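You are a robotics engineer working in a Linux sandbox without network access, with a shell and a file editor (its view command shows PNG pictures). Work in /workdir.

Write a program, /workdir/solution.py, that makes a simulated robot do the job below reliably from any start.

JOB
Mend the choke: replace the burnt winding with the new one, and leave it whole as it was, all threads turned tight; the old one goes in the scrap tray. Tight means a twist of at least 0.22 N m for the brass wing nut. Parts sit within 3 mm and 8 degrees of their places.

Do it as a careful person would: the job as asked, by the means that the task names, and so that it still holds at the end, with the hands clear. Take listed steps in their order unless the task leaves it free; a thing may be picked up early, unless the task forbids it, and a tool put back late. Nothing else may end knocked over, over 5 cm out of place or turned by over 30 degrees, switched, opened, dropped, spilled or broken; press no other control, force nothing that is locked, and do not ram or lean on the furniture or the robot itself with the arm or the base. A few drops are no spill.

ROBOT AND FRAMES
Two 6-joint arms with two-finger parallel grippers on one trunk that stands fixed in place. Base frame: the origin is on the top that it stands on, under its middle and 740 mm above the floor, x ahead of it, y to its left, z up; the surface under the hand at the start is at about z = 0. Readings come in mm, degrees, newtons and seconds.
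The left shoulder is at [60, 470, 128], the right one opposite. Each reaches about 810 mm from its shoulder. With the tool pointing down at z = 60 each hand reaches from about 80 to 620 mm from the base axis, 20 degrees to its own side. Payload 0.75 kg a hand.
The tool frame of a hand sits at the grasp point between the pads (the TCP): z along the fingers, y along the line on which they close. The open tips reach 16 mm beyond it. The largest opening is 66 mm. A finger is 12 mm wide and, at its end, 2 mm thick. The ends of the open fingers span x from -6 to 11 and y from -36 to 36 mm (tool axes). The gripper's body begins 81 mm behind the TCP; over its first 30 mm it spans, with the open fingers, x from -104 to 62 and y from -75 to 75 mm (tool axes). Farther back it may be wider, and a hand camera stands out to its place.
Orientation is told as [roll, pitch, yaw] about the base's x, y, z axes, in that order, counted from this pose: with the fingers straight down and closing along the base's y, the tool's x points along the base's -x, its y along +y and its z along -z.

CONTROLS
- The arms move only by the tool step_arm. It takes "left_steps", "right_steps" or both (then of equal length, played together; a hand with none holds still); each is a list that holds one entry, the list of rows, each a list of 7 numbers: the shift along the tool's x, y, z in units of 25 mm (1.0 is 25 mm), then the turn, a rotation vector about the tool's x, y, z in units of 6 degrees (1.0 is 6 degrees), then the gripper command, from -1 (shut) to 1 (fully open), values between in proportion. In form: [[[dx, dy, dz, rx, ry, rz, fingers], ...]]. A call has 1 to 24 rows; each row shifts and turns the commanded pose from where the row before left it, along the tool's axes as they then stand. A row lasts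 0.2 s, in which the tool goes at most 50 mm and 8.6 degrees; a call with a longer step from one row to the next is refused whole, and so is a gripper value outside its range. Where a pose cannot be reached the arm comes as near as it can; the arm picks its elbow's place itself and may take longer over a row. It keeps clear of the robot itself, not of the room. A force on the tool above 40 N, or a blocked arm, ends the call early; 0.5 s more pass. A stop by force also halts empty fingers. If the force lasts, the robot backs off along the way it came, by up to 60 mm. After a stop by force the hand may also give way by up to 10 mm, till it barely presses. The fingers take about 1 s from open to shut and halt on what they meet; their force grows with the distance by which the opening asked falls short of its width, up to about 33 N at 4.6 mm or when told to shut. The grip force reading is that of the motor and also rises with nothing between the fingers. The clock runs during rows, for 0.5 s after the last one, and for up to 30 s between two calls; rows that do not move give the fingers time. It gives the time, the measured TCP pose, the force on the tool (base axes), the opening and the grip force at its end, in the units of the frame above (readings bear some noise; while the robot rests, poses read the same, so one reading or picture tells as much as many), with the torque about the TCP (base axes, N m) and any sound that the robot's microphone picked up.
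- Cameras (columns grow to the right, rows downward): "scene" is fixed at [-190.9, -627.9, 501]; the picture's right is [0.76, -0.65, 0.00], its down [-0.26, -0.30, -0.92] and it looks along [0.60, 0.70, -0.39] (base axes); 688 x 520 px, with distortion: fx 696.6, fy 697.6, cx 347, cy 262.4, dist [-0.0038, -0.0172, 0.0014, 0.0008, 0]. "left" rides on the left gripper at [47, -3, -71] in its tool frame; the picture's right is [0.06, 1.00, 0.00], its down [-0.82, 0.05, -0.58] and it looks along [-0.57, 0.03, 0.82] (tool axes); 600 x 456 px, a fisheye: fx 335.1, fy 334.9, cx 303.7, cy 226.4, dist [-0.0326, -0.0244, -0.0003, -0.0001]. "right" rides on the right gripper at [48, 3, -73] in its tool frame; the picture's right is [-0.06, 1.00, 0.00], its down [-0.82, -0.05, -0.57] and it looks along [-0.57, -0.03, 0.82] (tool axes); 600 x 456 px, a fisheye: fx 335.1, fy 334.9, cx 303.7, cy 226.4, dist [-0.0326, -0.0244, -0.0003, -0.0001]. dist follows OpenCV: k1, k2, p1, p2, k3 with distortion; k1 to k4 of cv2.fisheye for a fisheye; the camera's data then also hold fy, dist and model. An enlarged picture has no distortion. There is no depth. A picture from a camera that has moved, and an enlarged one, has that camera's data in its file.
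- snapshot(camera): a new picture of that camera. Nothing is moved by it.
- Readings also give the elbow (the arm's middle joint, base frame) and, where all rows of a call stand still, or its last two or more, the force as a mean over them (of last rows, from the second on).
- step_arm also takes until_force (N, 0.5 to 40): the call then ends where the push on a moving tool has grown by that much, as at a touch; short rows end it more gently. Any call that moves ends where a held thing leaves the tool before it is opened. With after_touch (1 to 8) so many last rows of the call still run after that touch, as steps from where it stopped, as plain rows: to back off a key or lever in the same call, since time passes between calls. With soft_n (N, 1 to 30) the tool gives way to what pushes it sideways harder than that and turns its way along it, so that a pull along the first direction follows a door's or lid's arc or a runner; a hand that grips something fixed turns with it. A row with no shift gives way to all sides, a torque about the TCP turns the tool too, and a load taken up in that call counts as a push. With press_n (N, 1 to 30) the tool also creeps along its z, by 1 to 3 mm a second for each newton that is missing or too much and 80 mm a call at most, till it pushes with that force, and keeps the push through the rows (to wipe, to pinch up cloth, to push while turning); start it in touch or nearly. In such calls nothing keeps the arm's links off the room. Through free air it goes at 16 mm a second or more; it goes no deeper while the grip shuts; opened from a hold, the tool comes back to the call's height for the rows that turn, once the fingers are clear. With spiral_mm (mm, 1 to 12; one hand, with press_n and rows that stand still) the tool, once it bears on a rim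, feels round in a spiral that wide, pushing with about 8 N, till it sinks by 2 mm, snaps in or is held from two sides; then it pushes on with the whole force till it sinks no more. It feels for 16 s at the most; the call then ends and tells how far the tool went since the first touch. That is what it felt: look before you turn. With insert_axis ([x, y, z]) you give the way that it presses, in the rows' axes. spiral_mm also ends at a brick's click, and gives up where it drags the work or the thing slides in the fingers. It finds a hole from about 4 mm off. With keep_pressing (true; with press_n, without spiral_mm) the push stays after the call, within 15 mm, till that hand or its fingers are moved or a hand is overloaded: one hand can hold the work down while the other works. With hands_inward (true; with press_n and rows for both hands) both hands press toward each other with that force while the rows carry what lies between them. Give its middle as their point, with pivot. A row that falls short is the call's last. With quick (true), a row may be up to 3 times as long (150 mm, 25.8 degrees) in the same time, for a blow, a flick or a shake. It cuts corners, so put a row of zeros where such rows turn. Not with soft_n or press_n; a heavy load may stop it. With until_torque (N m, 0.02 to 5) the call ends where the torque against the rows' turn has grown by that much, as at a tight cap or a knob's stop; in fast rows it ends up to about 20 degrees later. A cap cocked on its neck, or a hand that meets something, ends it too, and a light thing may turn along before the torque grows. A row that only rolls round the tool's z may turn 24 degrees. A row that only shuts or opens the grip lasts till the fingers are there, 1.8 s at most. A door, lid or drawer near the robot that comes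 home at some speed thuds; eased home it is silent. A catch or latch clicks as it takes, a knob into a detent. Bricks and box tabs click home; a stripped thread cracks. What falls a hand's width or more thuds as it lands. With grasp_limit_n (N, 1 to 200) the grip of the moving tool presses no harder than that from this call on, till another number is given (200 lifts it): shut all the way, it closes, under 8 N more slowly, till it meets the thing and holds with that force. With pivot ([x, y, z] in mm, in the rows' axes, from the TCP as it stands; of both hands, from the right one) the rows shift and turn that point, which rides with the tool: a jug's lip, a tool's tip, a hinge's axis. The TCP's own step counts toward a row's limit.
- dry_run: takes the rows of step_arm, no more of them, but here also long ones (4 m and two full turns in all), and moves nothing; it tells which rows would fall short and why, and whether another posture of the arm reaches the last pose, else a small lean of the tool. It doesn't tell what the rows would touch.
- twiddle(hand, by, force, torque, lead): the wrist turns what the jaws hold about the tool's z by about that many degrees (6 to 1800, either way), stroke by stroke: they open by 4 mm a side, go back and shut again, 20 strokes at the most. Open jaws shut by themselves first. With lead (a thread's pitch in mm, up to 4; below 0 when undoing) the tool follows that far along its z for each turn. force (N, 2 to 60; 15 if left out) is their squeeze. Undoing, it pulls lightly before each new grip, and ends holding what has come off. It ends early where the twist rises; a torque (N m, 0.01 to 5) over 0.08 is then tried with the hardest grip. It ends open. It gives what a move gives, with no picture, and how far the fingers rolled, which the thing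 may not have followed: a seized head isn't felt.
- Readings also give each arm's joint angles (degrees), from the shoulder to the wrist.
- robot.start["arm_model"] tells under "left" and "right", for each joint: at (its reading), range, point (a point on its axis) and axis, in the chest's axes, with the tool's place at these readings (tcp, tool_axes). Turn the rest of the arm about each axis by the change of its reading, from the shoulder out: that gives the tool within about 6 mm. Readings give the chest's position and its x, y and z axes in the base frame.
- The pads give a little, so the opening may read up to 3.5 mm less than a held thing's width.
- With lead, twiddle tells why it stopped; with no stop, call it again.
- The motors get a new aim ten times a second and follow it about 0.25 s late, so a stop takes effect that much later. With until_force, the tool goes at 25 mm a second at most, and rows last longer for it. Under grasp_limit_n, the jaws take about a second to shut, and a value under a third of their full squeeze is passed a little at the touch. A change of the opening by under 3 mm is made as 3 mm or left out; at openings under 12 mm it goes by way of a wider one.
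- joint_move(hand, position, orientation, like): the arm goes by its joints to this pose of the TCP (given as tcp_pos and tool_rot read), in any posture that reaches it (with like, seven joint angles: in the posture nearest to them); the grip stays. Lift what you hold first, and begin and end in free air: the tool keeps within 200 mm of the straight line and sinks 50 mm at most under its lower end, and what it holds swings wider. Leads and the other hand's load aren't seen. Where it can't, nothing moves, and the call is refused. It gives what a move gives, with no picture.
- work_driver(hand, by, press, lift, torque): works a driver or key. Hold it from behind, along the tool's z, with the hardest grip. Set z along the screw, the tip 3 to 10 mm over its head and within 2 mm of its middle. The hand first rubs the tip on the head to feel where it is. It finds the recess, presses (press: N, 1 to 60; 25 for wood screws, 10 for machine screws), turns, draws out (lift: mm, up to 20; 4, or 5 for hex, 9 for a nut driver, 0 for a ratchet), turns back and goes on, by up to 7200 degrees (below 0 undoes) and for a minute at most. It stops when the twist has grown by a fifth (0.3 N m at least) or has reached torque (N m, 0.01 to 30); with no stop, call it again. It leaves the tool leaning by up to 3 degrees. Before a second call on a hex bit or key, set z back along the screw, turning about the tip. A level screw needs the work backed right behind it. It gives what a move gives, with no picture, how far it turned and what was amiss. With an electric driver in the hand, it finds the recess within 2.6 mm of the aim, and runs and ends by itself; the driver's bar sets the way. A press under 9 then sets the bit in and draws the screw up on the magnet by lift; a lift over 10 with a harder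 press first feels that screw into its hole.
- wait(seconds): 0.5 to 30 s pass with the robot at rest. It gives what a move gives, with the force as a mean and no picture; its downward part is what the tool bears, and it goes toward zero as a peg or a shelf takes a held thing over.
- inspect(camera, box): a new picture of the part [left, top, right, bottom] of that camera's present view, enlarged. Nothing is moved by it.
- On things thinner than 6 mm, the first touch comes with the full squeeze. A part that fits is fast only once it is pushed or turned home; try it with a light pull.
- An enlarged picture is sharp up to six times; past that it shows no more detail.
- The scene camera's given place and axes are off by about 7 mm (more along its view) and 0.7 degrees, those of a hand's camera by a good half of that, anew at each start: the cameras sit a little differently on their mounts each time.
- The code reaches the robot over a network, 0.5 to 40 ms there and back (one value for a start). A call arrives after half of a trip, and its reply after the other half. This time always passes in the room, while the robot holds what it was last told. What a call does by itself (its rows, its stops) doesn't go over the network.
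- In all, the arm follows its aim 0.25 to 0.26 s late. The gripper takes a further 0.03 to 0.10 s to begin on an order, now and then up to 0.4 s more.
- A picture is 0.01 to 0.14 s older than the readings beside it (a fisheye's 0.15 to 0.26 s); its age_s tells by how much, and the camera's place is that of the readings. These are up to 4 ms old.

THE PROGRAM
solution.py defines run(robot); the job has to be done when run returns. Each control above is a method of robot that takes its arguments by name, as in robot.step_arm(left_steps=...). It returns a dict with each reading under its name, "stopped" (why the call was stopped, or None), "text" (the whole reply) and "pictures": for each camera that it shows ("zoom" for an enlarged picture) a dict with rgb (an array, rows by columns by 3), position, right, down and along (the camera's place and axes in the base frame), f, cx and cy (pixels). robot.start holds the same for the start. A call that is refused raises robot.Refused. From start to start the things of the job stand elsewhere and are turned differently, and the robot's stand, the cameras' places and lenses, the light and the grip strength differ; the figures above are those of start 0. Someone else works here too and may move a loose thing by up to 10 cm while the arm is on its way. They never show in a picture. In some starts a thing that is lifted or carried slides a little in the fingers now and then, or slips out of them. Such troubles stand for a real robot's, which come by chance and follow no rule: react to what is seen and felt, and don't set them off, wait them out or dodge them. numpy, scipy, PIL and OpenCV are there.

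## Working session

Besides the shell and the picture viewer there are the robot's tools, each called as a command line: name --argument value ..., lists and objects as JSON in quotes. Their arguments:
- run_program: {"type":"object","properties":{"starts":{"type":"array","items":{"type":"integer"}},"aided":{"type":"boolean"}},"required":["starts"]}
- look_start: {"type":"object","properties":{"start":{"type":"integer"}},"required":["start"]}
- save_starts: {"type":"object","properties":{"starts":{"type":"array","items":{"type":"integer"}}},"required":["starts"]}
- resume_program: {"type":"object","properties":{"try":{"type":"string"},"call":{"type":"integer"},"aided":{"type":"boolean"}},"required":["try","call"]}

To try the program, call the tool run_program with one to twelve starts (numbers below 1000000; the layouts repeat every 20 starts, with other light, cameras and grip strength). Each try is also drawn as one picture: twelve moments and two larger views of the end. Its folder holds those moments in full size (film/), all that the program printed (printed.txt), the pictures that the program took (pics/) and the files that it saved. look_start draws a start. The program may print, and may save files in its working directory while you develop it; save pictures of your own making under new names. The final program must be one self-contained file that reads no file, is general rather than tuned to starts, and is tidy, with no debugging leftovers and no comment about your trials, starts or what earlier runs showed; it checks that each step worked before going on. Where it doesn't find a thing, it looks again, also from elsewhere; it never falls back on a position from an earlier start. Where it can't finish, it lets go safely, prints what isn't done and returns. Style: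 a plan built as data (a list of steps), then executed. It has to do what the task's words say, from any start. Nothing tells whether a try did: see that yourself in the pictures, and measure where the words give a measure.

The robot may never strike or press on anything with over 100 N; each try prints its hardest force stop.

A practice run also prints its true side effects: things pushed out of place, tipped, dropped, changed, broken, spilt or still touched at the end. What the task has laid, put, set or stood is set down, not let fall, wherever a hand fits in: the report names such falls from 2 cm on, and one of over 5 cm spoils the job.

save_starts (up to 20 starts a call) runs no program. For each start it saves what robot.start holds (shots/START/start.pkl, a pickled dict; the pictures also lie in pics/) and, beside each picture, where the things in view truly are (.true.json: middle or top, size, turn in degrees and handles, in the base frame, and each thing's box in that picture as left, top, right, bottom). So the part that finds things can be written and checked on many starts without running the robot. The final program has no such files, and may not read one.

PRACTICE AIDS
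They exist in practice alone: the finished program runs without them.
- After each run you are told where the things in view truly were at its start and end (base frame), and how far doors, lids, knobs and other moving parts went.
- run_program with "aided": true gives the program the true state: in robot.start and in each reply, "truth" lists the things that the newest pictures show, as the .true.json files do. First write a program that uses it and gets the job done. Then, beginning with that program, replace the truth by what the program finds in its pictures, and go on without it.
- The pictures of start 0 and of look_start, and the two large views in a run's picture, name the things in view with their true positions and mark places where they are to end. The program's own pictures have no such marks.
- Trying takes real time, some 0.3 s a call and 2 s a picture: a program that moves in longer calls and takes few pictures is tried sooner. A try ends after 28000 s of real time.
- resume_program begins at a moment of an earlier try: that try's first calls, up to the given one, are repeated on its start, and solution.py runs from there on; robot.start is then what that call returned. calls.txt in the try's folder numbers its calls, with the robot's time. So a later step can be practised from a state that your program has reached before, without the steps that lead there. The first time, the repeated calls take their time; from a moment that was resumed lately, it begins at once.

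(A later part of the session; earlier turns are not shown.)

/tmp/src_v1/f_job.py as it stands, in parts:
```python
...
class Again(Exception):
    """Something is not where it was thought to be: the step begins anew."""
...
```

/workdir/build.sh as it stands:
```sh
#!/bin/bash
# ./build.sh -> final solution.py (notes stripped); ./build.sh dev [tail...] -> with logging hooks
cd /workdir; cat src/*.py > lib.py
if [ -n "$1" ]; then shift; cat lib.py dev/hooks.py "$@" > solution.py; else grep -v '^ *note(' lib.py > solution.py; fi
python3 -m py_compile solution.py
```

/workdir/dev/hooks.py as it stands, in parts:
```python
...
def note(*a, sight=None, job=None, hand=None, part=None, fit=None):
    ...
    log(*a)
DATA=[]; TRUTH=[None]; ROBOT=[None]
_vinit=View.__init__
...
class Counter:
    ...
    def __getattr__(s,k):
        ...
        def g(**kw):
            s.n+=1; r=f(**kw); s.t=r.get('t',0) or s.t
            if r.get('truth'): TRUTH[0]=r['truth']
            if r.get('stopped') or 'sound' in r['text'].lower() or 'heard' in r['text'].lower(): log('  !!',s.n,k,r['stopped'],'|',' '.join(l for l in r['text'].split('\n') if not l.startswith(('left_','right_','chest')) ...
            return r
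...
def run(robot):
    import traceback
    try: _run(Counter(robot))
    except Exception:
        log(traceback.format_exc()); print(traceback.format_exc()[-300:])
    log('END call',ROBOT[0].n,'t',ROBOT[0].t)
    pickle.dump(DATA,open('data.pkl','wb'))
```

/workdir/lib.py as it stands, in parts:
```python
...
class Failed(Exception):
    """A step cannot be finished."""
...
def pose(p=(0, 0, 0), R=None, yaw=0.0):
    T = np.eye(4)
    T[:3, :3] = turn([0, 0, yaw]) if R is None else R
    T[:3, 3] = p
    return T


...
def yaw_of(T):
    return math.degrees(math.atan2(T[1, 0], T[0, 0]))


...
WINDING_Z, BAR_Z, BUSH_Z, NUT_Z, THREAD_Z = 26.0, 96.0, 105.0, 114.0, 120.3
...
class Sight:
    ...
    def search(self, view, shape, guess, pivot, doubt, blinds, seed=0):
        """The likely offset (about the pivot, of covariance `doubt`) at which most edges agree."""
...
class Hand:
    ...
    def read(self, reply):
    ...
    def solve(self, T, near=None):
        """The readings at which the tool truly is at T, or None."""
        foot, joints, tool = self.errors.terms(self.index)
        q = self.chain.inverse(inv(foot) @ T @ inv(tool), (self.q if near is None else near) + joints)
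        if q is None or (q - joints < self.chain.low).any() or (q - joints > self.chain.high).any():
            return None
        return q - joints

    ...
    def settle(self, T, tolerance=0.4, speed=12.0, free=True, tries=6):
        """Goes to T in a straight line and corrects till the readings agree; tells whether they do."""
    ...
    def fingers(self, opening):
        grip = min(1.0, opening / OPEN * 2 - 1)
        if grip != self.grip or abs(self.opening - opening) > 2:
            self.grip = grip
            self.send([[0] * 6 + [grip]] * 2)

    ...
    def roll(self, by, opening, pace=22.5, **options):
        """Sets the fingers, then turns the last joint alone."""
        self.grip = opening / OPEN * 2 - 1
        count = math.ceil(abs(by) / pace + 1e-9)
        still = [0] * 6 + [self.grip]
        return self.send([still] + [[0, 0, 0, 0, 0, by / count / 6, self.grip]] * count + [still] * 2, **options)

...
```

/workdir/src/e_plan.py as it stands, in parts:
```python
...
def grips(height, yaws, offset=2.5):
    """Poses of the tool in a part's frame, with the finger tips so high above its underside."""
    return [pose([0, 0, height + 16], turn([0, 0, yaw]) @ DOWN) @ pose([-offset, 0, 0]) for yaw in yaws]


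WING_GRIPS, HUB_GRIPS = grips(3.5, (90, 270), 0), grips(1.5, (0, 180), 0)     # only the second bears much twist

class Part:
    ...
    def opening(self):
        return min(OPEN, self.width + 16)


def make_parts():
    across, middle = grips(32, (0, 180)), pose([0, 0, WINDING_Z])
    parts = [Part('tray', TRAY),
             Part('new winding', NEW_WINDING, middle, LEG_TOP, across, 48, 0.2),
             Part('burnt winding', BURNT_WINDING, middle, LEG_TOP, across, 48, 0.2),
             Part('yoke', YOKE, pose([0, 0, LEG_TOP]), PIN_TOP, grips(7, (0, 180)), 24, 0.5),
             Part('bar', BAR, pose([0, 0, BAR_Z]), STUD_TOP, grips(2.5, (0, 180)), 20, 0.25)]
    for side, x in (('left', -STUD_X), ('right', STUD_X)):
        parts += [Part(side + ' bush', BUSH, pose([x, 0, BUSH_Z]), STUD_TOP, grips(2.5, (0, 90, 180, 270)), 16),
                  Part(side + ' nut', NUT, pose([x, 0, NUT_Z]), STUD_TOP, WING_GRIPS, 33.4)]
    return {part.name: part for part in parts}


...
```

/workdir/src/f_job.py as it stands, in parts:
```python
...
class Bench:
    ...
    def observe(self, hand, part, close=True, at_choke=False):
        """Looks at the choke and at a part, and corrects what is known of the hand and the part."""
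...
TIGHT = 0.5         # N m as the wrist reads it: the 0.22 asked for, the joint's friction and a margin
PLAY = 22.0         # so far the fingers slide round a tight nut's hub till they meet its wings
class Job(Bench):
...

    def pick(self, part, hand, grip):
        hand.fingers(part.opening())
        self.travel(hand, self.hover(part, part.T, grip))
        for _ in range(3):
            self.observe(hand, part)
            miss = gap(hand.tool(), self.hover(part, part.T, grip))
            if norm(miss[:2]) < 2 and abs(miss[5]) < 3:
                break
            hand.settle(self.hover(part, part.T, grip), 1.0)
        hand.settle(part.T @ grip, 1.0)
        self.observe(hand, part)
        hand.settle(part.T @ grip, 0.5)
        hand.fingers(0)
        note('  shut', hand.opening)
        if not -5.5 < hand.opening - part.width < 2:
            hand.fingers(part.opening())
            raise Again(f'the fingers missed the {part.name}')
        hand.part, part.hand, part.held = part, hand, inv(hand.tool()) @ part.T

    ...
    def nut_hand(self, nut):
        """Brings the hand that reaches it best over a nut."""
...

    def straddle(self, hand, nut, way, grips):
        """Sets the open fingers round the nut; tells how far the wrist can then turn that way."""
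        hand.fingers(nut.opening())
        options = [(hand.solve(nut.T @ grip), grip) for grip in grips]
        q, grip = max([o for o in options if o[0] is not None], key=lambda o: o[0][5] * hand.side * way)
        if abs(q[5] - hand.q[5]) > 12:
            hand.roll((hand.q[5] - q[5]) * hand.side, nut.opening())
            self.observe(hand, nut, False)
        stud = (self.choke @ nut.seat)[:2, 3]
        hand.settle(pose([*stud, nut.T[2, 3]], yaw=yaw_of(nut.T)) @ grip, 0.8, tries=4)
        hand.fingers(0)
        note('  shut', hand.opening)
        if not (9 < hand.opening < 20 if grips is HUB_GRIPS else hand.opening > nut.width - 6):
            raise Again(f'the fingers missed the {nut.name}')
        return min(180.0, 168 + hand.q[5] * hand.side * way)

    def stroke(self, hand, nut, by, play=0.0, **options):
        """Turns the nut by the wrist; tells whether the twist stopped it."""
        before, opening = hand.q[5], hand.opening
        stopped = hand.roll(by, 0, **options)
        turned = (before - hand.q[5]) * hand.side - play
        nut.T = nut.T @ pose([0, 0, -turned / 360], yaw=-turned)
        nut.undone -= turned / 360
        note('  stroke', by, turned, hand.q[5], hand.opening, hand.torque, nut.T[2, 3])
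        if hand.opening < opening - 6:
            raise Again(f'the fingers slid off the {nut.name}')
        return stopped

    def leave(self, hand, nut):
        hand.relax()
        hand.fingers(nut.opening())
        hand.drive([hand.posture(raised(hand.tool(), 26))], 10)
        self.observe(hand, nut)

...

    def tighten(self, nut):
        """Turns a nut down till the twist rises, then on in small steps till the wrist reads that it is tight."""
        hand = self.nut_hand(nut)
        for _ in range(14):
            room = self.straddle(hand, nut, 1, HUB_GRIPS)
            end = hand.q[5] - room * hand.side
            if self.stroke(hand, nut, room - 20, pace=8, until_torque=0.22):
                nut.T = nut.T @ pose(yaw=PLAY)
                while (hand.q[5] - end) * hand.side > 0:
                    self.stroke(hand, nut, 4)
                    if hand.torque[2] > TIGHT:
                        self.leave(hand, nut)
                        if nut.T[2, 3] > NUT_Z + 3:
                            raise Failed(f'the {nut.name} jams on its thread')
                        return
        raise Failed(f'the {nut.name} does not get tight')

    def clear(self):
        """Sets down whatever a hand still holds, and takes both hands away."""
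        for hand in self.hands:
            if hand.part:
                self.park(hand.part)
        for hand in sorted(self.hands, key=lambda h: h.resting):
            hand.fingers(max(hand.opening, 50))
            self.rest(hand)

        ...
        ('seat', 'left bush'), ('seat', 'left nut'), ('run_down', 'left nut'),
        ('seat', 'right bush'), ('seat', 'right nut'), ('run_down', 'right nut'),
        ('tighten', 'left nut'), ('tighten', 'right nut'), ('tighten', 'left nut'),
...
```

```bash
cd /workdir
c() { cut -c1-230 | sed 's/dq \[.*F/F/; s/dq \[.*//'; }; sed -n '268,300p' runs/016_start41/log.txt | c; echo; sed -n '500,524p' runs/016_start50/log.txt | c; echo;  sed -n '520,542p' runs/016_start32/log.txt | c; grep "move left bush" runs/016_start32/log.txt
```

```text
   drive r t=437 mv [-0.1 -0.1 20.1] miss [ 0.1  -0.76 -0.06 -0.12 -0.1   0.04] F [-1.2, -3.9, -2.0] 
  locate 0.62 7.23 [-0.26  0.05 -0.44 -0.03  0.01  0.07]
  see right bush 0.78 87.52 [ 0.15 -0.07  0.32 -0.12  0.   -0.  ] o049.jpg err [ 1.1 -0.9  0.1] ttilt 0 at [235.4 -89.5   0.6] yaw -91.7 tilt 0.2
STEP park bar call 273 t 437.2
move bar left [265. 180.   0.] -91.67
   drive r t=443 mv [  32.  -243.3  202.8] miss [-1.03  0.66  1.05  0.47 -0.1  -0.01] F [-3.0, -3.0, -2.4] 
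   drive l t=447 mv [ 115.5 -270.6 -107.1] miss [ 0.23  0.57 -0.82  0.37  0.16  0.05] F [-6.8, 7.9, -3.7] 
  locate 0.78 188.58 [ 0.31 -0.25  1.81  0.39 -0.07 -0.03]
  see bar 0.89 206.97 [-0.13 -0.09  0.1   0.08  0.16 -0.15] o050.jpg err [-0.1  0.1 -0.4] ttilt 0 at [368.6  61.7  96.1] yaw -91.8 tilt 0.2
   drive l t=450 mv [ -0.1  -0.8 -14.8] miss [ 0.22 -0.41 -1.59  0.26  0.02 -0.06] F [-1.3, 2.9, -2.5] 
  locate 0.78 167.57 [-0.23 -0.44 -0.35  0.05  0.02 -0.07]
  see bar 0.89 209.38 [ 0.01 -0.03 -0.19  0.05 -0.13  0.01] o051.jpg err [-0.1  0.1 -0.6] ttilt 0 at [368.6  61.6  95.9] yaw -91.8 tilt 0.1
  shut 19.40
  !! 283 step_arm stopped in row 7 (left hand): the held thing left the tool; the commanded pose is now the measured one | t: 453.6 left joints allow a turn about the tool's z of: [130.0, -210.0] stopped in row 7 (left hand): the 
   drive l t=454 mv [ 0.1  0.2 36.1] miss [ 0.73 -0.09 -4.98 -0.29 -0.47  0.1 ] F [1.7, -1.1, 1.0] the left h
AGAIN the left hand was stopped
   drive l t=459 mv [-38.1  50.2  71.1] miss [-1.22  2.01  7.1  -0.8  -0.66  0.17] F [-3.1, 4.4, -3.6] 
  locate 0.75 172.48 [-0.66  0.18 -0.6  -0.27 -0.18 -0.04]
   drive l t=461 mv [ 1.1 -2.4 -7.7] miss [-0.74 -0.83  2.74 -0.38 -0.13 -0.15] F [-0.1, -2.0, 0.1] 
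  locate 0.75 180.68 [-0.68  0.04 -0.04 -0.09  0.01 -0.06]
  found bar [0.88] 175.37 o052.jpg err [-0.5 -0.5 -0.2] ttilt 0 at [368.2  61.   96.3] yaw -91.7 tilt 0.3
move bar left [265. 180.   0.] -91.68
   drive l t=465 mv [ 36.6 -49.6 -85.2] miss [ 0.23  1.37  2.54 -0.11 -0.21 -0.1 ] F [2.6, -4.0, 1.5] 
  locate 0.77 180.30 [0.7  0.38 0.28 0.25 0.04 0.13]
  see bar 0.88 202.00 [-0.43  0.03 -0.23 -0.04  0.11  0.17] o053.jpg err [-0.4 -0.1 -0.4] ttilt 0 at [368.3  61.4  96.1] yaw -91.5 tilt 0.3
   drive l t=467 mv [  0.5  -0.6 -20.2] miss [ 0.58 -0.45  1.99 -0.18 -0.14 -0.17] F [0.5, -0.9, 0.5] 
  locate 0.79 169.04 [-0.06 -0.31  0.09  0.02  0.09 -0.13]
  see bar 0.90 209.02 [ 0.   -0.12 -0.2  -0.02 -0.14  0.02] o054.jpg err [-0.6 -0.1 -0.6] ttilt 0 at [368.2  61.4  95.9] yaw -91.5 tilt 0.3
   drive l t=469 mv [-0.8  0.2 -2.1] miss [ 0.04 -0.4  -0.9   0.1   0.18 -0.06] F [-2.7, 3.2, -3.3] 
  shut 19.40
   drive l t=473 mv [ 0.1  0.3 36.1] miss [ 0.53 -0.32 -2.13 -0.01  0.   -0.08] F [8.6, -12.2, 0.8] 
  locate 0.87 53.91 [ 0.12  0.28 -1.11 -0.05  0.15 -0.03]
  see bar 0.86 199.30 [ 0.45  0.52  0.18 -0.07  0.1  -0.01] o055.jpg err [-0.4 -0.2  1. ] ttilt 0 at [369.3  61.4 130.5] yaw -91.5 tilt 0.4 held [ 1.21 -0.03 -0.63 -0.11  0.13 -0.07]

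move bar left [325.09  32.2   96.  ] -83.94
   drive r t=759 mv [-103.7 -354.7  120.1] miss [ 0.71 -1.18 -0.72 -0.11  0.21  0.17] F [-1.5, -0.3, 1.2] 
   drive l t=762 mv [  -1.8  -89.3 -199.7] miss [-1.75  1.   -2.68  0.21  0.53 -0.15] F [1.6, -2.8, -2.3] 
  locate 0.85 12.32 [-0.41  0.21 -0.6   0.03  0.03 -0.02]
  see bar 0.84 207.97 [-1.   -0.02 -1.03  0.1   0.14  0.14] o084.jpg err [-0.   0.1 -0. ] ttilt 0 at [263.9 239.    0.5] yaw 6.5 tilt 0.2
   drive l t=764 mv [  0.7  -1.  -15.9] miss [-0.87  0.29 -1.54  0.15  0.28  0.22] F [3.2, -1.3, -3.8] 
  locate 0.77 5.61 [ 0.92  0.58 -0.27  0.03 -0.03  0.12]
  see bar 0.83 218.25 [-0.13 -0.2  -0.06  0.06 -0.11 -0.02] o085.jpg err [-0.1 -0.1 -0.1] ttilt 0 at [263.8 238.8   0.4] yaw 6.4 tilt 0.1
   drive l t=766 mv [ 0.7 -0.5  1.5] miss [ 0.47 -0.51  3.54 -0.36 -0.39  0.19] F [-1.1, 1.5, 0.6] 
   drive l t=768 mv [-0.5  0.5 -3.5] miss [-0.23 -0.15 -2.41  0.26  0.04 -0.04] F [3.0, -1.6, -0.4] 
   drive l t=769 mv [0.2 0.2 2.4] miss [-0.33 -0.95 -0.28 -0.01 -0.08 -0.12] F [0.2, -0.1, 0.1] 
   drive l t=770 mv [0.3 0.9 0.3] miss [-0.1  -0.06  1.11 -0.06  0.02 -0.13] F [-3.2, 3.6, -1.9] 
  shut 19.60
   drive l t=774 mv [ 0.1 -0.  13.9] miss [ 0.86  0.82  1.11 -0.27 -0.27 -0.08] F [-0.6, 0.5, -3.4] 
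  locate 0.72 16.32 [-0.6  -0.78  1.39 -0.1  -0.02 -0.18]
  see bar 0.84 206.42 [-0.36 -0.05 -0.14 -0.14  0.08 -0.02] o086.jpg err [0.2 0.6 0.2] ttilt 0 at [265.  239.6  15.7] yaw 6.4 tilt 0.3 held [-0.23  0.01  1.04 -0.14  0.06 -0.2 ]
  !! 512 step_arm stopped in row 19 (left hand): the held thing left the tool; the commanded pose is now the measured one | t: 779.0 left joints allow a turn about the tool's z of: [160.0, -180.0] stopped in row 19 (left hand): th
   drive l t=779 mv [  37.9 -215.3  116.1] miss [-6.85 40.33 10.94 -0.3  -0.89 16.72] F [3.2, -3.5, 2.7
AGAIN the left hand was stopped
   drive l t=784 mv [-19.3  17.4  53.2] miss [-1.2   0.87  5.81 -0.73 -0.56 -0.2 ] F [-4.5, 7.0, -5.8] 
  locate 0.62 197.71 [-0.81  0.57 -0.37 -0.05 -0.17 -0.07]
   drive l t=786 mv [-7.5 38.1 -6.3] miss [-0.16 -0.25  2.25 -0.45 -0.31 -0.13] F [1.9, -0.1, 0.3] 
  locate 0.65 175.14 [ 0.09  0.21 -0.43 -0.16 -0.03 -0.03]
   drive l t=790 mv [-27.6 -29.   -2.5] miss [ 1.92 -0.18 -1.39  0.04  0.13 -0.13] F [0.0, -2.2, -0.8] 
  locate 0.68 130.11 [-0.32 -0.64 -0.12  0.01 -0.24  0.12]

  see bar 0.81 206.06 [ 0.22  0.23  0.24 -0.01 -0.29  0.02] o092.jpg err [-0.5  0.9 -0.7] ttilt 0 at [351.3 -39.9  95.8] yaw -92.0 tilt 0.3
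STEP seat left bush call 515 t 771.8
move left bush left [353.77  46.21 105.  ] -92.03
   drive r t=778 mv [ -80.9 -292.8  111.3] miss [ 0.97  0.88 -1.28 -0.08 -0.08  0.01] F [-3.0, 0.5, -3.3] 
   drive l t=783 mv [  14.9 -225.6 -203. ] miss [-0.39 -1.64 -0.24  0.22  0.05 -0.31] F [-0.1, -0.9, -1.1] 
  locate 0.66 36.90 [-0.2   0.49  0.72  0.05  0.01 -0.07]
  see left bush 0.01 87.76 [ 0.51 -0.39  0.1  -0.13 -0.09 -0.  ] o093.jpg err [-93.2 -21.8  -1.3] ttilt 0 at [265.5 102.6  -0.8] yaw -92.1 tilt 0.2
AGAIN the left bush is not seen at its place
   drive l t=788 mv [-13.9 227.7 204.3] miss [-1.02  0.73  0.14 -0.25 -0.17  0.08] F [-2.1, 2.4, -2.1] 
   drive r t=791 mv [ 48.  239.8 -23.3] miss [ 0.34  0.06 -1.18 -0.07  0.14 -0.21] F [-4.8, -6.7, -6.6] 
  locate 0.73 133.22 [-0.02 -0.29 -1.67  0.1  -0.01 -0.01]
   drive r t=796 mv [ -49.6 -240.9   23.9] miss [ 1.73  1.46 -0.14 -0.04  0.    0.04] F [1.8, 1.3, 2.4] 
   drive l t=800 mv [ -18.2 -173.2  -24.1] miss [ 0.19 -1.04 -3.71  0.57  0.21  0.09] F [4.4, -5.5, 2.0] 
  locate 0.66 143.35 [-0.19  1.07 -0.06 -0.18 -0.04  0.12]
   drive l t=804 mv [-26.1 -29.5   3.9] miss [-0.61 -1.   -1.46  0.24 -0.01  0.08] F [-0.6, -0.4, -1.6] 
  locate 0.70 69.03 [ 0.49  0.03 -1.02 -0.27  0.01 -0.05]
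    candidate 0.88 7.73 1.00 0.75 [359.   121.98  -0.25] 180.00
    candidate 0.88 7.75 1.00 0.75 [358.37 122.03   0.66] 180.00
    candidate 0.88 7.70 1.00 0.76 [359.69 121.92  -1.25] -180.00
  found left bush [0.77] 49.43 o094.jpg err [0.  1.9 1. ] ttilt 0 at [359.5 123.    1.5] yaw 180.0 tilt 0.2
STEP clear call 529 t 803.6
   drive l t=839 mv [ 45.5 204.9  21.6] miss [-0.19  0.41  2.   -0.66 -0.46 -0.17] F [0.3, -0.3, 1.0] 
END call 532 t 840.3
move left bush left [265. 105.   0.] -92.03
move left bush left [353.77  46.21 105.  ] -92.03
```

View /workdir/runs/016_start50/film.png

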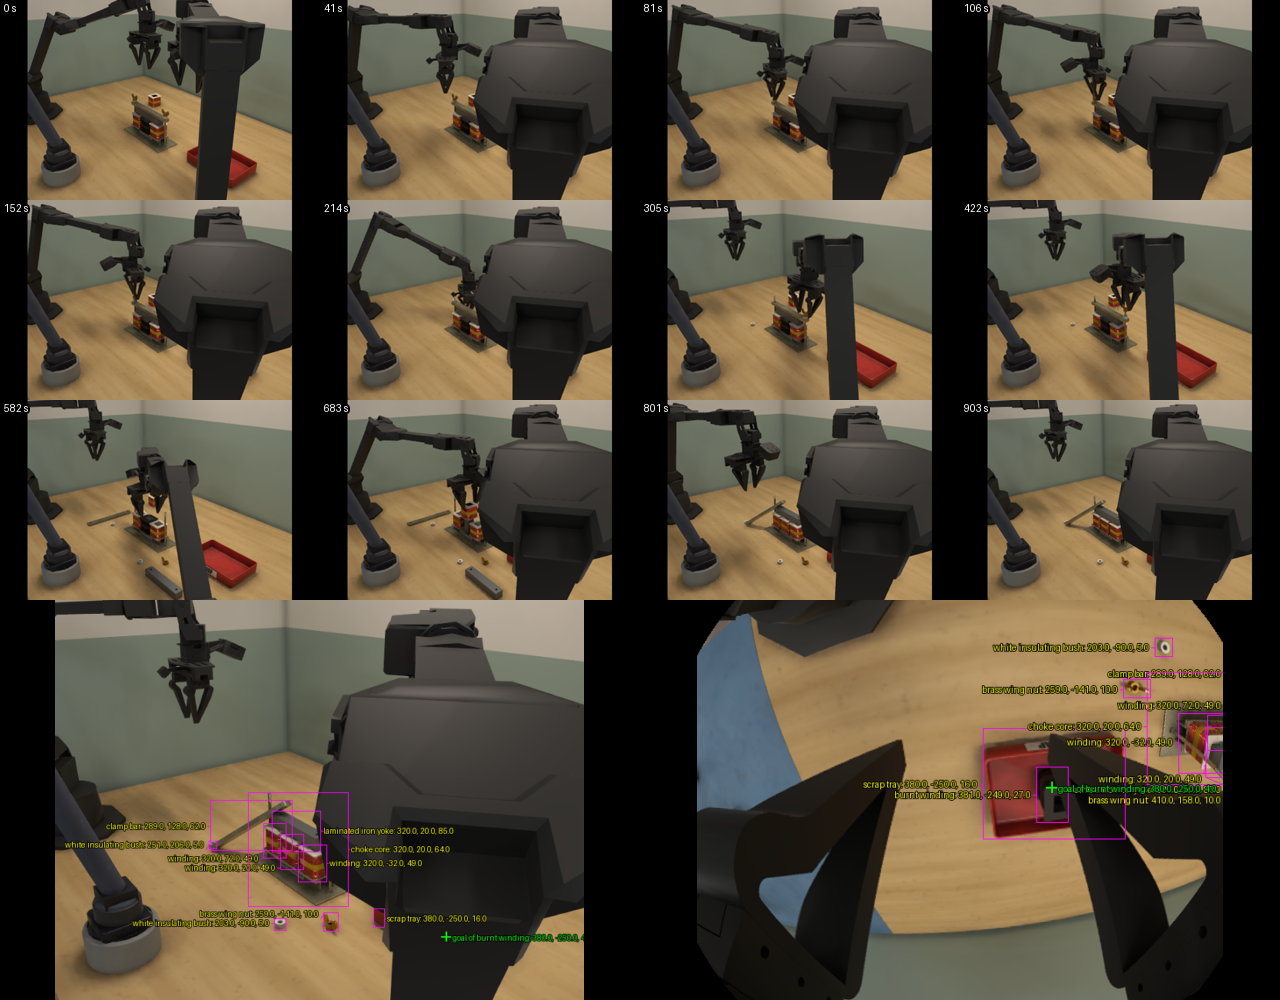

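```bash
cd /workdir && cat > solution.py <<'EOF'
import cv2, numpy as np
def run(robot):
    out=[]; ims=[]
    def shot():
        ims.append(cv2.resize(robot.snapshot(camera='left')['pictures']['left']['rgb'][:,100:500],(300,342)))
    shot()
    for k in range(22):
        r=robot.step_arm(left_steps=[[[0,0,-3/25,0,0,0,-1],[0]*6+[-1]]])
        bar=[t for t in r.get('truth') or [] if t['name'].startswith('clamp')]
        out.append('z%.1f F%s w%.1f g%.0f %s %s'%(r['left_tcp_pos'][2],r['left_force'],r['left_gripper_width'],r['left_grasp_force'],bar and (bar[0]['centre'],bar[0]['tilt']),(r['stopped'] or '')[:50]))
        if k%2: shot()
    print('\n'.join(out))
    cv2.imwrite('seq.png',np.vstack([np.hstack(ims[:4]),np.hstack(ims[4:8]),np.hstack(ims[8:12])])[...,::-1])
EOF
```

```text
(no output)
```

resume_program --try "016_start41" --call 282 --aided true

```text
start 41: the program ran to its end; ended at 472 s after 34 calls; force stops 0; side effects: ch bar is still touched; picture: runs/018_start41/film.png
truly, at the start (base frame, mm): winding middle [370.0, 122.0, 49.0], turned -90.0 degrees; winding middle [518.0, 341.0, 23.0], turned 123.0 degrees; winding middle [370.0, 18.0, 49.0], turned -90.0 degrees; laminated iron yoke middle [370.0, 70.0, 85.0], turned -90.0 degrees; clamp bar middle [370.0, 70.0, 101.0], turned -90.0 degrees; white insulating bush middle [370.0, 156.0, 109.0], turned -90.0 degrees; white insulating bush middle [370.0, -16.0, 109.0], turned -90.0 degrees; brass wing nut middle [370.0, 156.0, 124.0], turned -90.0 degrees; brass wing nut middle [370.0, -16.0, 124.0], turned -90.0 degrees; burnt winding middle [370.0, 70.0, 49.0], turned -90.0 degrees; scrap tray top [430.0, -200.0, 4.0], turned -90.0 degrees; choke core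 middle [370.0, 70.0, 64.0], turned -90.0 degrees; scrap tray middle [430.0, -200.0, 16.0], turned -90.0 degrees
truly, at the end (base frame, mm): winding middle [370.0, 121.0, 49.0], turned -90.0 degrees; winding middle [518.0, 341.0, 23.0], turned 123.0 degrees; winding middle [370.0, 17.0, 49.0], turned -90.0 degrees; laminated iron yoke middle [370.0, 69.0, 85.0], turned -90.0 degrees; clamp bar middle [370.0, 70.0, 161.0], turned -90.0 degrees; white insulating bush middle [443.0, 216.0, 5.0], turned -90.0 degrees; white insulating bush middle [241.0, -84.0, 5.0], turned -90.0 degrees; brass wing nut middle [339.0, 245.0, 10.0], turned -113.0 degrees; brass wing nut middle [302.0, -98.0, 10.0], turned -93.0 degrees; burnt winding middle [370.0, 69.0, 49.0], turned -90.0 degrees; scrap tray top [430.0, -200.0, 4.0], turned -90.0 degrees; choke core middle [370.0, 69.0, 64.0], turned -90.0 degrees; scrap tray middle [430.0, -200.0, 16.0], turned -90.0 degrees
z116.6 F[-5.2, 8.0, -3.5] w19.4 g33 ([370.0, 70.0, 101.0], 0) 
z118.9 F[-6.4, 8.2, -6.7] w19.4 g33 ([370.0, 70.0, 103.0], 0) 
z119.8 F[-4.5, 6.7, -7.0] w19.4 g33 ([370.0, 70.0, 104.0], 0) 
z122.2 F[-3.9, 5.8, -6.9] w19.4 g32 ([370.0, 70.0, 106.0], 0) 
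z125.1 F[-4.2, 6.2, -6.8] w19.4 g33 ([370.0, 70.0, 109.0], 1) 
z128.4 F[-4.1, 5.2, -7.9] w19.4 g33 ([369.0, 70.0, 112.0], 1) 
z130.6 F[-4.6, 6.4, -6.8] w19.4 g33 ([369.0, 70.0, 115.0], 1) 
z134.0 F[-5.4, 6.7, -7.1] w19.4 g33 ([370.0, 70.0, 118.0], 1) 
z135.5 F[-3.9, 5.5, -8.1] w19.4 g33 ([369.0, 70.0, 120.0], 1) 
z139.1 F[-4.5, 5.9, -7.4] w19.4 g33 ([369.0, 70.0, 123.0], 1) 
z141.6 F[-4.7, 5.3, -7.6] w19.4 g33 ([369.0, 70.0, 126.0], 1) 
z144.2 F[-4.6, 5.7, -7.9] w19.4 g33 ([369.0, 70.0, 128.0], 1) 
z147.7 F[-4.6, 7.0, -8.4] w19.4 g33 ([370.0, 70.0, 132.0], 1) 
z151.8 F[-5.4, 6.9, -7.3] w19.4 g33 ([370.0, 70.0, 136.0], 1) 
z153.2 F[0.6, 0.0, -4.6] w19.4 g34 ([370.0, 71.0, 137.0], 1) 
z154.9 F[-3.9, 5.5, -7.3] w19.4 g33 ([369.0, 71.0, 139.0], 1) 
z157.7 F[-4.1, 5.4, -7.9] w19.4 g32 ([369.0, 71.0, 142.0], 1) 
z162.6 F[-3.5, 5.8, -7.8] w19.4 g33 ([369.0, 71.0, 147.0], 1) 
z166.0 F[-4.5, 5.5, -8.0] w19.4 g34 ([369.0, 71.0, 150.0], 1) 
z169.9 F[-5.3, 6.5, -7.7] w19.4 g34 ([370.0, 70.0, 154.0], 1) 
z172.9 F[-4.4, 6.2, -7.9] w19.4 g33 ([369.0, 71.0, 157.0], 1) 
z177.1 F[-5.8, 7.5, -8.2] w19.4 g33 ([370.0, 70.0, 161.0], 0)
```

```bash
cd /workdir && ls -la runs/016_start41 | grep -v "o[0-9][0-9][0-9].jpg"; ls runs/016_start41/film | head -20; cat > solution.py <<'EOF'
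import cv2, numpy as np
def run(robot):
    r=robot.step_arm(left_steps=[[[0,0,-d/25,0,0,0,-1] for d in (6,4,6,6,6,6,4,2,0,0,0)]])
    bar=[t for t in r.get('truth') or [] if t['name'].startswith('clamp')]
    print('z%.1f F%s w%.1f g%.0f %s %s'%(r['left_tcp_pos'][2],r['left_force'],r['left_gripper_width'],r['left_grasp_force'],bar and (bar[0]['centre'],bar[0]['tilt']),(r['stopped'] or '')[:50]))
EOF
```

```text
total 39324
drwxr-xr-x  4 agent agent     4096 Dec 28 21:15 .
drwxr-xr-x 37 agent agent     4096 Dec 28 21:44 ..
-rw-r--r--  1 agent agent    20046 Jan  1  1970 calls.txt
-rw-r--r--  1 agent agent 24344417 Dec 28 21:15 data.pkl
drwxr-xr-x  2 agent agent     4096 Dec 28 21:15 film
-rw-r--r--  1 agent agent  1176411 Jan  1  1970 film.png
-rw-r--r--  1 agent agent   115490 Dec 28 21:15 log.txt
drwxr-xr-x  2 agent agent    20480 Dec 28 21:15 pics
-rw-r--r--  1 agent agent       21 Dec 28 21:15 printed.txt
-rw-r--r--  1 agent agent    73549 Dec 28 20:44 solution.py
00_0s.png
01_54s.png
02_91s.png
03_148s.png
04_237s.png
05_330s.png
06_510s.png
07_666s.png
08_820s.png
09_1015s.png
10_1188s.png
11_1450s.png
```

resume_program --try "016_start41" --call 282 --aided true

```text
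start 41: the program ran to its end; ended at 454 s after 1 calls; force stops 0; side effects: ch bar is still touched; picture: runs/019_start41/film.png
truly, at the start (base frame, mm): winding middle [370.0, 122.0, 49.0], turned -90.0 degrees; winding middle [518.0, 341.0, 23.0], turned 123.0 degrees; winding middle [370.0, 18.0, 49.0], turned -90.0 degrees; laminated iron yoke middle [370.0, 70.0, 85.0], turned -90.0 degrees; clamp bar middle [370.0, 70.0, 101.0], turned -90.0 degrees; white insulating bush middle [370.0, 156.0, 109.0], turned -90.0 degrees; white insulating bush middle [370.0, -16.0, 109.0], turned -90.0 degrees; brass wing nut middle [370.0, 156.0, 124.0], turned -90.0 degrees; brass wing nut middle [370.0, -16.0, 124.0], turned -90.0 degrees; burnt winding middle [370.0, 70.0, 49.0], turned -90.0 degrees; scrap tray top [430.0, -200.0, 4.0], turned -90.0 degrees; choke core middle [370.0, 70.0, 64.0], turned -90.0 degrees; scrap tray middle [430.0, -200.0, 16.0], turned -90.0 degrees
truly, at the end (base frame, mm): winding middle [370.0, 121.0, 49.0], turned -90.0 degrees; winding middle [518.0, 341.0, 23.0], turned 123.0 degrees; winding middle [370.0, 17.0, 49.0], turned -90.0 degrees; laminated iron yoke middle [370.0, 69.0, 85.0], turned -90.0 degrees; clamp bar middle [369.0, 70.0, 133.0], turned -90.0 degrees; white insulating bush middle [443.0, 216.0, 5.0], turned -90.0 degrees; white insulating bush middle [241.0, -84.0, 5.0], turned -90.0 degrees; brass wing nut middle [339.0, 245.0, 10.0], turned -113.0 degrees; brass wing nut middle [302.0, -98.0, 10.0], turned -93.0 degrees; burnt winding middle [370.0, 69.0, 49.0], turned -90.0 degrees; scrap tray top [430.0, -200.0, 4.0], turned -90.0 degrees; choke core middle [370.0, 69.0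, 64.0], turned -90.0 degrees; scrap tray middle [430.0, -200.0, 16.0], turned -90.0 degrees
z148.8 F[-1.5, 3.3, -6.4] w19.4 g33 ([369.0, 70.0, 133.0], 1)
```

```bash
cd /workdir && cat > dev/slides.py <<'EOF'
import sys,re,numpy as np,glob
for f in sys.argv[1:]:
    out=[]; last=None
    for l in open(f+'/log.txt'):
        if l.startswith('move'): last=None; mv=l.split()[1:4]
        m=re.search(r'see (.*?) [01]\.\d\d .*(o\d+)\.jpg.*held \[(.*)\]',l)
        if m:
            h=np.array(m.group(3).split(),float)
            d=h-(last if last is not None else 0)
            big=abs(d[:3]).max()>(1.2 if last is not None else 3) or abs(d[3:5]).max()>(1.8 if last is not None else 3)
            if big: out.append('%s %s %s%s'%(m.group(1),m.group(2),'' if last is not None else 'first',d.round(1).tolist()))
            last=h
    print(f,*out,sep='\n    ')
EOF
python3 dev/slides.py runs/011_* runs/012_* runs/016_*
```

```text
runs/011_start20
runs/011_start25
runs/011_start27
runs/011_start32
    left nut o011 first[-1.2, -0.1, 9.8, 0.3, -1.4, -0.9]
    left nut o015 first[0.6, 0.2, 5.8, -0.4, 1.4, 0.3]
    left nut o019 first[-1.0, -0.1, 6.8, 0.6, -1.3, 0.0]
    left nut o023 first[-1.1, -0.2, 5.6, 0.8, -1.5, 0.1]
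runs/012_start20
runs/012_start25
    right nut o040 [-0.5, -0.0, 1.4, -0.0, 0.1, -0.8]
runs/012_start27
    right nut o041 [0.4, -0.1, 2.1, 0.6, 0.5, -0.3]
runs/012_start32
    right nut o040 [-0.4, -0.1, 2.0, 0.4, -0.8, -0.7]
runs/016_start32
    right nut o041 [1.3, -0.0, 0.5, 0.1, -0.8, -0.0]
    yoke o081 first[-1.8, -0.1, -3.4, 0.3, -0.2, 0.2]
runs/016_start41
    right nut o042 [-0.5, 0.0, 1.9, 0.1, -0.1, -0.5]
    burnt winding o066 [1.5, -0.0, -0.3, 0.0, 1.9, -0.0]
    right nut o128 [1.0, 0.0, -0.1, -0.1, 4.2, -0.0]
runs/016_start42
    right nut o042 [-0.4, -0.1, 2.4, 0.4, 0.4, -0.4]
runs/016_start43
    right nut o042 [0.5, -0.0, -2.2, 0.1, 0.3, 0.2]
    yoke o085 [0.1, 0.0, 2.3, -0.1, 0.0, -0.0]
runs/016_start44
runs/016_start45
    yoke o076 [1.0, 0.3, -2.8, 0.1, 2.7, 0.4]
    yoke o077 [-0.8, -0.3, 2.8, -0.3, -2.8, -0.4]
runs/016_start46
    right nut o041 [0.4, -0.1, -2.7, 0.3, -0.2, 0.0]
    right nut o042 first[0.4, -2.0, -5.4, 7.8, 1.1, -0.7]
runs/016_start50
    right nut o041 [0.7, -0.1, 1.7, 0.3, 0.7, 0.2]
    yoke o057 first[1.2, 0.0, 6.2, -0.2, 0.3, -0.0]
    yoke o058 [0.1, -0.0, 2.4, 0.0, -0.1, 0.0]
    burnt winding o063 first[-1.7, -0.2, -3.7, 0.3, -0.2, 0.2]
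```

```bash
cd /workdir && c() { cut -c1-230 | sed 's/dq \[.*F/F/; s/dq \[.*//'; }; grep -B12 -A8 "o057.jpg" runs/016_start50/log.txt | c; echo; grep -B14 -A8 "o042.jpg" runs/016_start46/log.txt | c
```

```text
   drive r t=545 mv [ -0.1  -0.2 -25.8] miss [ 0.62  0.61 -0.89 -0.1   0.09 -0.19] F [-3.1, -5.6, -3.3] 
  locate 0.78 203.40 [ 0.    0.12  0.45  0.21 -0.11 -0.11]
  see yoke 0.92 193.62 [-0.13  0.13 -0.01 -0.02 -0.01  0.05] o056.jpg err [0.  0.1 0.1] ttilt 0 at [325.1  32.2  74.1] yaw -83.9 tilt 0.3
   drive r t=547 mv [-0.5 -0.3  1.4] miss [ 0.22 -0.41 -3.64 -0.28  0.23  0.12] F [-1.8, -2.9, -2.3] 
   drive r t=548 mv [-0.2  0.4  3.6] miss [ 0.04  1.21  2.11  0.01 -0.26 -0.39] F [6.1, 10.6, 2.6] 
   drive r t=550 mv [-0.  -1.2 -2.1] miss [ 0.21 -0.47 -2.82 -0.09  0.15  0.12] F [8.7, 16.7, 2.6] 
   drive r t=551 mv [-0.2  0.5  2.8] miss [-0.54  0.82  3.09  0.09 -0.06  0.09] F [-0.2, -1.8, 0.0] 
   drive r t=552 mv [ 0.5 -0.8 -3.1] miss [ 1.2   1.11  4.68  0.38 -0.24 -0.07] F [-7.3, -12.4, -4.3] 
   drive r t=554 mv [-1.2 -1.1 -4.7] miss [ 0.48  0.98  6.25  0.23 -0.27 -0.08] F [3.7, 9.1, 3.5] 
  shut 23.80
   drive r t=557 mv [ 0.   0.1 12.9] miss [-0.03 -0.08  1.99  0.19 -0.07  0.05] F [4.4, 7.3, -3.6] 
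  locate 0.76 121.57 [ 0.02 -0.16 -0.02  0.13  0.03  0.1 ]
  see yoke 0.92 163.19 [ 0.02 -0.42  0.02 -0.02 -0.01  0.07] o057.jpg err [-0.6  0.  -0.1] ttilt 0 at [325.5  32.3  88.9] yaw -84.0 tilt 0.1 held [ 1.19  0.04  6.2  -0.2   0.28 -0.02]
   drive r t=565 mv [-128.2 -231.7  -39.8] miss [-0.75 -0.6   1.69  0.56 -0.27 -0.12] F [-0.3, 2.2, -4.5] 
  locate 0.00 0.00 [0. 0. 0. 0. 0. 0.]
  see yoke 0.95 157.56 [ 0.14 -0.01  2.38  0.01 -0.05  0.03] o058.jpg err [-1.7  1.7  0.3] ttilt 1 at [ 219.4 -210.5   47.3] yaw -84.1 tilt 0.7 held [ 1.32  0.03  8.59 -0.19  0.23  0.01]
   drive r t=568 mv [  0.6   0.6 -38.3] miss [ 0.85 -0.3  -1.76 -0.36  0.16  0.12] F [2.4, 3.6, -5.4] 
   drive r t=570 mv [-0.9  0.2 -9.2] miss [ 1.16  1.44  1.99  0.01 -0.14  0.09] F [4.1, 4.9, 2.6] 
  lowered -1.00 [ 1.09  1.55  0.01  0.02 -0.14  0.09]
   drive r t=571 mv [-1.2 -1.4 -3.5] miss [ 1.16  1.39  3.49  0.22 -0.15  0.07] F [0.1, 3.6, 7.0] 
  lowered -1.00 [ 1.1   1.6   0.    0.23 -0.13  0.07]

  locate 0.76 230.28 [-0.17 -0.11  0.12  0.05  0.08  0.02]
  see right nut 0.77 70.45 [ 0.01  0.21 -0.63  0.05  0.06 -0.31] o040.jpg err [-0.2  0.   0.8] ttilt 0 at [365.8  -4.6 121.1] yaw 88.8 tilt 0.1
   drive r t=389 mv [-0.2  0.1  1.5] miss [-0.07  0.43 -1.09  0.02  0.   -0.04] F [9.4, 12.5, 4.6] 
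  shut 32.90
  stroke -180.00 -179.53 -126.80 32.90 [-0.19  0.21  0.02] 121.57
   drive r t=394 mv [0.  0.1 6. ] miss [ 0.01 -0.23 -2.23 -0.34  0.09  0.12] F [-5.8, -8.7, -5.5] 
  pull 3.71
   drive r t=396 mv [0.  0.1 8. ] miss [ 0.02 -0.44 -1.83 -0.29  0.1  -0.02] F [6.6, 9.5, 2.7] 
  locate 0.73 431.62 [ 0.11  0.43  0.36 -0.21 -0.04 -0.07]
  see right nut 0.75 183.77 [ 0.62 -0.21 -2.7   0.03  0.11  0.16] o041.jpg err [0.3 0.1 0.1] ttilt 1 at [366.3  -5.6 132.4] yaw -91.6 tilt 0.5 held [ 0.15 -0.01 -2.82  0.26  0.16  0.05]
STEP park right nut call 240 t 396.2
move right nut right [295. -90.   0.] -91.64
   drive r t=401 mv [-73.5 -85.4 -84.7] miss [ 0.9   0.13  1.2   0.12 -0.09  0.02] F [2.5, 5.0, -0.1] 
  locate 0.75 58.34 [ 0.61  0.69  0.92  0.03  0.11 -0.35]
  see right nut 0.81 171.64 [ 0.15 -1.15 -2.54  7.51  0.99 -0.79] o042.jpg err [0.2 0.7 0.6] ttilt 8 at [295.5 -88.5  51. ] yaw -90.6 tilt 7.7 held [ 0.41 -2.03 -5.42  7.76  1.14 -0.74]
   drive r t=404 mv [  0.4   0.3 -40.5] miss [-0.34 -0.82 -2.68 -0.36  0.17 -0.05] F [-0.9, -0.8, -1.0] 
   drive r t=406 mv [ 0.3  0.8 -8.3] miss [ 0.55  1.09  5.84  0.23 -0.1  -0.19] F [0.6, 2.2, 5.5] 
  lowered -1.00 [ 0.55  1.15  3.9   0.24 -0.08 -0.18]
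   drive r t=408 mv [-0.6 -1.1 -8.3] miss [ 0.76  1.13  8.18  0.46 -0.28  0.04] F [-3.6, -4.4, 8.0] 
  lowered -1.00 [ 0.8   1.24  3.78  0.47 -0.27  0.06]
   drive r t=412 mv [-0.6  0.7 31.5] miss [-1.4   0.16  0.42  0.16 -0.02 -0.14] F [-1.2, -2.2, -1.4] 
  locate 0.80 27.39 [-0.4  -0.1   0.17 -0.03  0.13 -0.17]
  see right nut 0.76 158.31 [ 1.58 -0.08 -2.55 -0.12 -0.33 -0.61] o043.jpg err [0.6 1.1 1. ] ttilt 0 at [295.7 -90.3   1.3] yaw -92.2 tilt 0.2
```

```bash
cd /workdir && grep -B12 "o057.jpg" runs/016_start50/log.txt | grep drive | sed 's/miss \[\([^]]*\)\]/miss[\1]/; s/  */ /g' | cut -c1-260; cat > dev/pickerr.py <<'EOF'
import sys,re,numpy as np,collections
R=collections.defaultdict(list)
for f in sys.argv[1:]:
    n=0; last=None
    for l in open(f+'/log.txt'):
        if l.startswith('   drive'):
            n+=1; last=np.array(re.search(r'miss \[(.*?)\]',l).group(1).split(),float); h=l.split()[1]
        elif l.startswith('  shut'):
            if n: R[h,round(float(l.split()[1])/3)*3].append((n,last[2],np.hypot(*last[:2]),float(l.split()[1])))
            n=0
        elif l.startswith('  see'): n=0
for k in sorted(R):
    a=np.array(R[k]); print(k,len(a),'tries %.1f max %d'%(a[:,0].mean(),a[:,0].max()),'|z| max %.1f'%abs(a[:,1]).max(),'>2.5: %d'%(abs(a[:,1])>2.5).sum(),'xy max %.1f'%a[:,2].max(),'open',a[:,3].min(),a[:,3].max())
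EOF
python3 dev/pickerr.py runs/016_*
```

```text
 drive r t=545 mv [ -0.1 -0.2 -25.8] miss[ 0.62 0.61 -0.89 -0.1 0.09 -0.19] dq [-0.04 0.46 -0.69 0.04 0.36 0.14] bias [-0.03 0.64 0.02 -0.05 0.02 0.13] band [0.13 1.11 0.43 0.09 0.19 0.18] F [-3.1, -5.6, -3.3] 
 drive r t=547 mv [-0.5 -0.3 1.4] miss[ 0.22 -0.41 -3.64 -0.28 0.23 0.12] dq [-0.06 0.33 0.08 0.06 -0.06 -0.18] bias [-0.01 0.46 -0.04 -0.09 0.04 0.19] band [0.13 1.17 0.43 0.09 0.19 0.18] F [-1.8, -2.9, -2.3] 
 drive r t=548 mv [-0.2 0.4 3.6] miss[ 0.04 1.21 2.11 0.01 -0.26 -0.39] dq [ 0.13 0.26 -0.89 -0.21 0.51 0.51] bias [-0.04 0.48 0.08 -0.02 -0.03 0.05] band [0.13 1.15 0.41 0.09 0.19 0.16] F [6.1, 10.6, 2.6] 
 drive r t=550 mv [-0. -1.2 -2.1] miss[ 0.21 -0.47 -2.82 -0.09 0.15 0.12] dq [-0.07 0.06 0.43 0.09 -0.34 -0.18] bias [-0.02 0.4 0.03 -0.04 0.02 0.09] band [0.13 1.17 0.39 0.09 0.18 0.16] F [8.7, 16.7, 2.6] 
 drive r t=551 mv [-0.2 0.5 2.8] miss[-0.54 0.82 3.09 0.09 -0.06 0.09] dq [ 0.09 0.06 -0.7 -0.01 0.53 -0. ] bias [-0.04 0.46 0.09 -0.04 -0.05 0.09] band [0.13 1.15 0.38 0.09 0.17 0.16] F [-0.2, -1.8, 0.0] 
 drive r t=552 mv [ 0.5 -0.8 -3.1] miss[ 1.2 1.11 4.68 0.38 -0.24 -0.07] dq [-0.05 0.03 -0.96 -0.03 0.48 0.02] bias [-0.03 0.57 0.22 -0.04 -0.08 0.1 ] band [0.12 1.13 0.41 0.09 0.18 0.16] F [-7.3, -12.4, -4.3] 
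 drive r t=554 mv [-1.2 -1.1 -4.7] miss[ 0.48 0.98 6.25 0.23 -0.27 -0.08] dq [ 0.05 0.03 -1.26 -0.13 0.9 0.11] bias [-0.04 0.54 0.32 -0.04 -0.18 0.09] band [0.12 1.14 0.42 0.09 0.18 0.16] F [3.7, 9.1, 3.5] 
 drive r t=557 mv [ 0. 0.1 12.9] miss[-0.03 -0.08 1.99 0.19 -0.07 0.05] dq [-0.01 -0.26 0.1 0.03 -0.05 -0.06] bias [-0.04 0.54 0.32 -0.04 -0.18 0.09] band [0.12 1.14 0.42 0.09 0.18 0.16] F [4.4, 7.3, -3.6] 
('l', 12) 38 tries 1.6 max 4 |z| max 1.6 >2.5: 0 xy max 0.8 open 12.8 13.0
('l', 15) 10 tries 3.9 max 6 |z| max 1.6 >2.5: 0 xy max 1.6 open 14.7 14.8
('l', 18) 4 tries 1.8 max 3 |z| max 1.2 >2.5: 0 xy max 0.4 open 19.4 19.5
('l', 21) 7 tries 3.3 max 6 |z| max 2.5 >2.5: 0 xy max 0.7 open 19.6 19.6
('l', 24) 8 tries 2.4 max 5 |z| max 1.1 >2.5: 0 xy max 0.5 open 23.6 23.8
('l', 33) 107 tries 1.6 max 6 |z| max 2.0 >2.5: 0 xy max 1.2 open 32.7 32.9
('l', 45) 10 tries 4.7 max 6 |z| max 1.1 >2.5: 0 xy max 1.0 open 45.1 45.8
('r', 12) 40 tries 2.1 max 4 |z| max 5.3 >2.5: 3 xy max 1.3 open 12.6 13.0
('r', 15) 15 tries 3.1 max 6 |z| max 2.8 >2.5: 1 xy max 1.3 open 14.5 14.9
('r', 18) 2 tries 4.5 max 6 |z| max 0.6 >2.5: 0 xy max 0.3 open 19.5 19.5
('r', 24) 4 tries 4.2 max 6 |z| max 6.2 >2.5: 2 xy max 1.8 open 23.7 23.8
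('r', 30) 3 tries 2.3 max 4 |z| max 3.1 >2.5: 2 xy max 1.1 open 31.1 31.5
('r', 33) 101 tries 1.8 max 5 |z| max 3.2 >2.5: 4 xy max 1.3 open 32.7 32.9
('r', 45) 9 tries 3.7 max 6 |z| max 5.0 >2.5: 1 xy max 1.6 open 44.8 45.8
```

```bash
cd /workdir && cat > dev/ed.py <<'EOF'
class Ed:
    def __init__(s,p): s.p='/workdir/'+p; s.s=open(s.p).read()
    def rep(s,a,b):
        assert s.s.count(a)==1,(s.s.count(a),a)
        s.s=s.s.replace(a,b)
    def between(s,a,b,new):
        i=s.s.index(a); j=s.s.index(b,i) if b else len(s.s); s.s=s.s[:i]+new+s.s[j:]
    def __enter__(s): return s
    def __exit__(s,e,*a):
        if e is None: open(s.p,'w').write(s.s)
EOF
python3 - <<'EOF'
import sys; sys.path.insert(0,'dev')
from ed import Ed
with Ed('src/f_job.py') as e:
    e.between("    def straddle(","    def stroke(",'''    def straddle(self, hand, nut, way, grips):
        """Shuts the fingers on the nut; tells how far the wrist can then turn that way."""
        hand.fingers(nut.opening())
        options = [(hand.solve(nut.T @ grip), grip) for grip in grips]
        options = [(q, grip) for q, grip in options if q is not None and abs(q[5]) < 162]
        if not options:
            raise Again(f'the {hand.name} hand cannot reach the {nut.name}')
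        q, grip = max(options, key=lambda o: o[0][5] * hand.side * way)
        if abs(q[5] - hand.q[5]) > 12:
            hand.roll((hand.q[5] - q[5]) * hand.side, nut.opening())
            self.observe(hand, nut, False)
        stud = (self.choke @ nut.seat)[:2, 3]
        self.grasp(hand, nut, pose([*stud, nut.T[2, 3]], yaw=yaw_of(nut.T)) @ grip, 0.8)
        if not (10 < hand.opening < 14 if grips is HUB_GRIPS else hand.opening > nut.width - 6):
            raise Again(f'the fingers missed the {nut.name}')
        return min(180.0, 168 + hand.q[5] * hand.side * way)

''')
    e.rep('''        hand.settle(part.T @ grip, 0.5)
        hand.fingers(0)
        note('  shut', hand.opening)
''','''        self.grasp(hand, part, part.T @ grip, 0.5)
''')
    e.rep('''    def pick(self''','''    def grasp(self, hand, part, tool, tolerance):
        if not hand.settle(tool, tolerance, tries=5) and not hand.settle(tool, 0.9, tries=10):
            raise Again(f'the {hand.name} hand does not come to rest at the {part.name}')
        hand.fingers(0)
        note('  shut', hand.opening)

    def pick(self''')
    e.between("    def tighten(","    def clear(",'''    def twist_up(self, hand, nut, torque):
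        """Turns a nut down till the twist rises, then on in small steps till the wrist reads that torque."""
        for _ in range(14):
            room = self.straddle(hand, nut, 1, HUB_GRIPS)
            end = hand.q[5] - room * hand.side
            if self.stroke(hand, nut, room - 20, pace=8, until_torque=0.2):
                nut.T = nut.T @ pose(yaw=PLAY)
                while (hand.q[5] - end) * hand.side > 0:
                    self.stroke(hand, nut, np.clip((torque + 0.15 - hand.torque[2]) / 0.1, 1.5, 4))
                    if hand.torque[2] > torque:
                        return
        raise Failed(f'the {nut.name} does not get tight')

    def snug(self, nut):
        """Turns a nut down till the bar bears on both nuts, then eases it, so that the other can level the bar."""
        hand = self.nut_hand(nut)
        self.twist_up(hand, nut, 0.2)
        self.stroke(hand, nut, -min(150, self.straddle(hand, nut, -1, HUB_GRIPS)), -PLAY / 2)
        self.leave(hand, nut)

    def tighten(self, nut):
        hand = self.nut_hand(nut)
        self.twist_up(hand, nut, TIGHT)
        self.leave(hand, nut)
        if nut.T[2, 3] > NUT_Z + 3:
            raise Again(f'the {nut.name} is not down on its bush')

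''')
    e.rep("('run_down', 'right nut'),","('run_down', 'right nut'), ('snug', 'right nut'),")
with Ed('src/e_plan.py') as e:
    e.rep("grips(1.5, (0, 180), 0)","grips(2.5, (0, 180), 0)")
    e.rep("grips(2.5, (0, 180)), 20, 0.25","grips(2, (0, 180)), 20, 0.25")
with Ed('dev/hooks.py') as e:
    e.rep("s.n+=1; r=f(**kw);","s.n+=1; r=f(**kw); CALLS.append((k,kw,{a:b for a,b in r.items() if a not in('pictures','text')}));")
    e.rep("DATA=[];","DATA=[]; CALLS=[];")
    e.rep("    pickle.dump(DATA,open('data.pkl','wb'))","    pickle.dump(DATA,open('data.pkl','wb')); pickle.dump(CALLS,open('calls.pkl','wb'))")
EOF
./build.sh dev && df -h /workdir | tail -1; du -sh runs
```

```text
/dev/vda        252G  4.0G   78G   5% /
2.4G	runs
```

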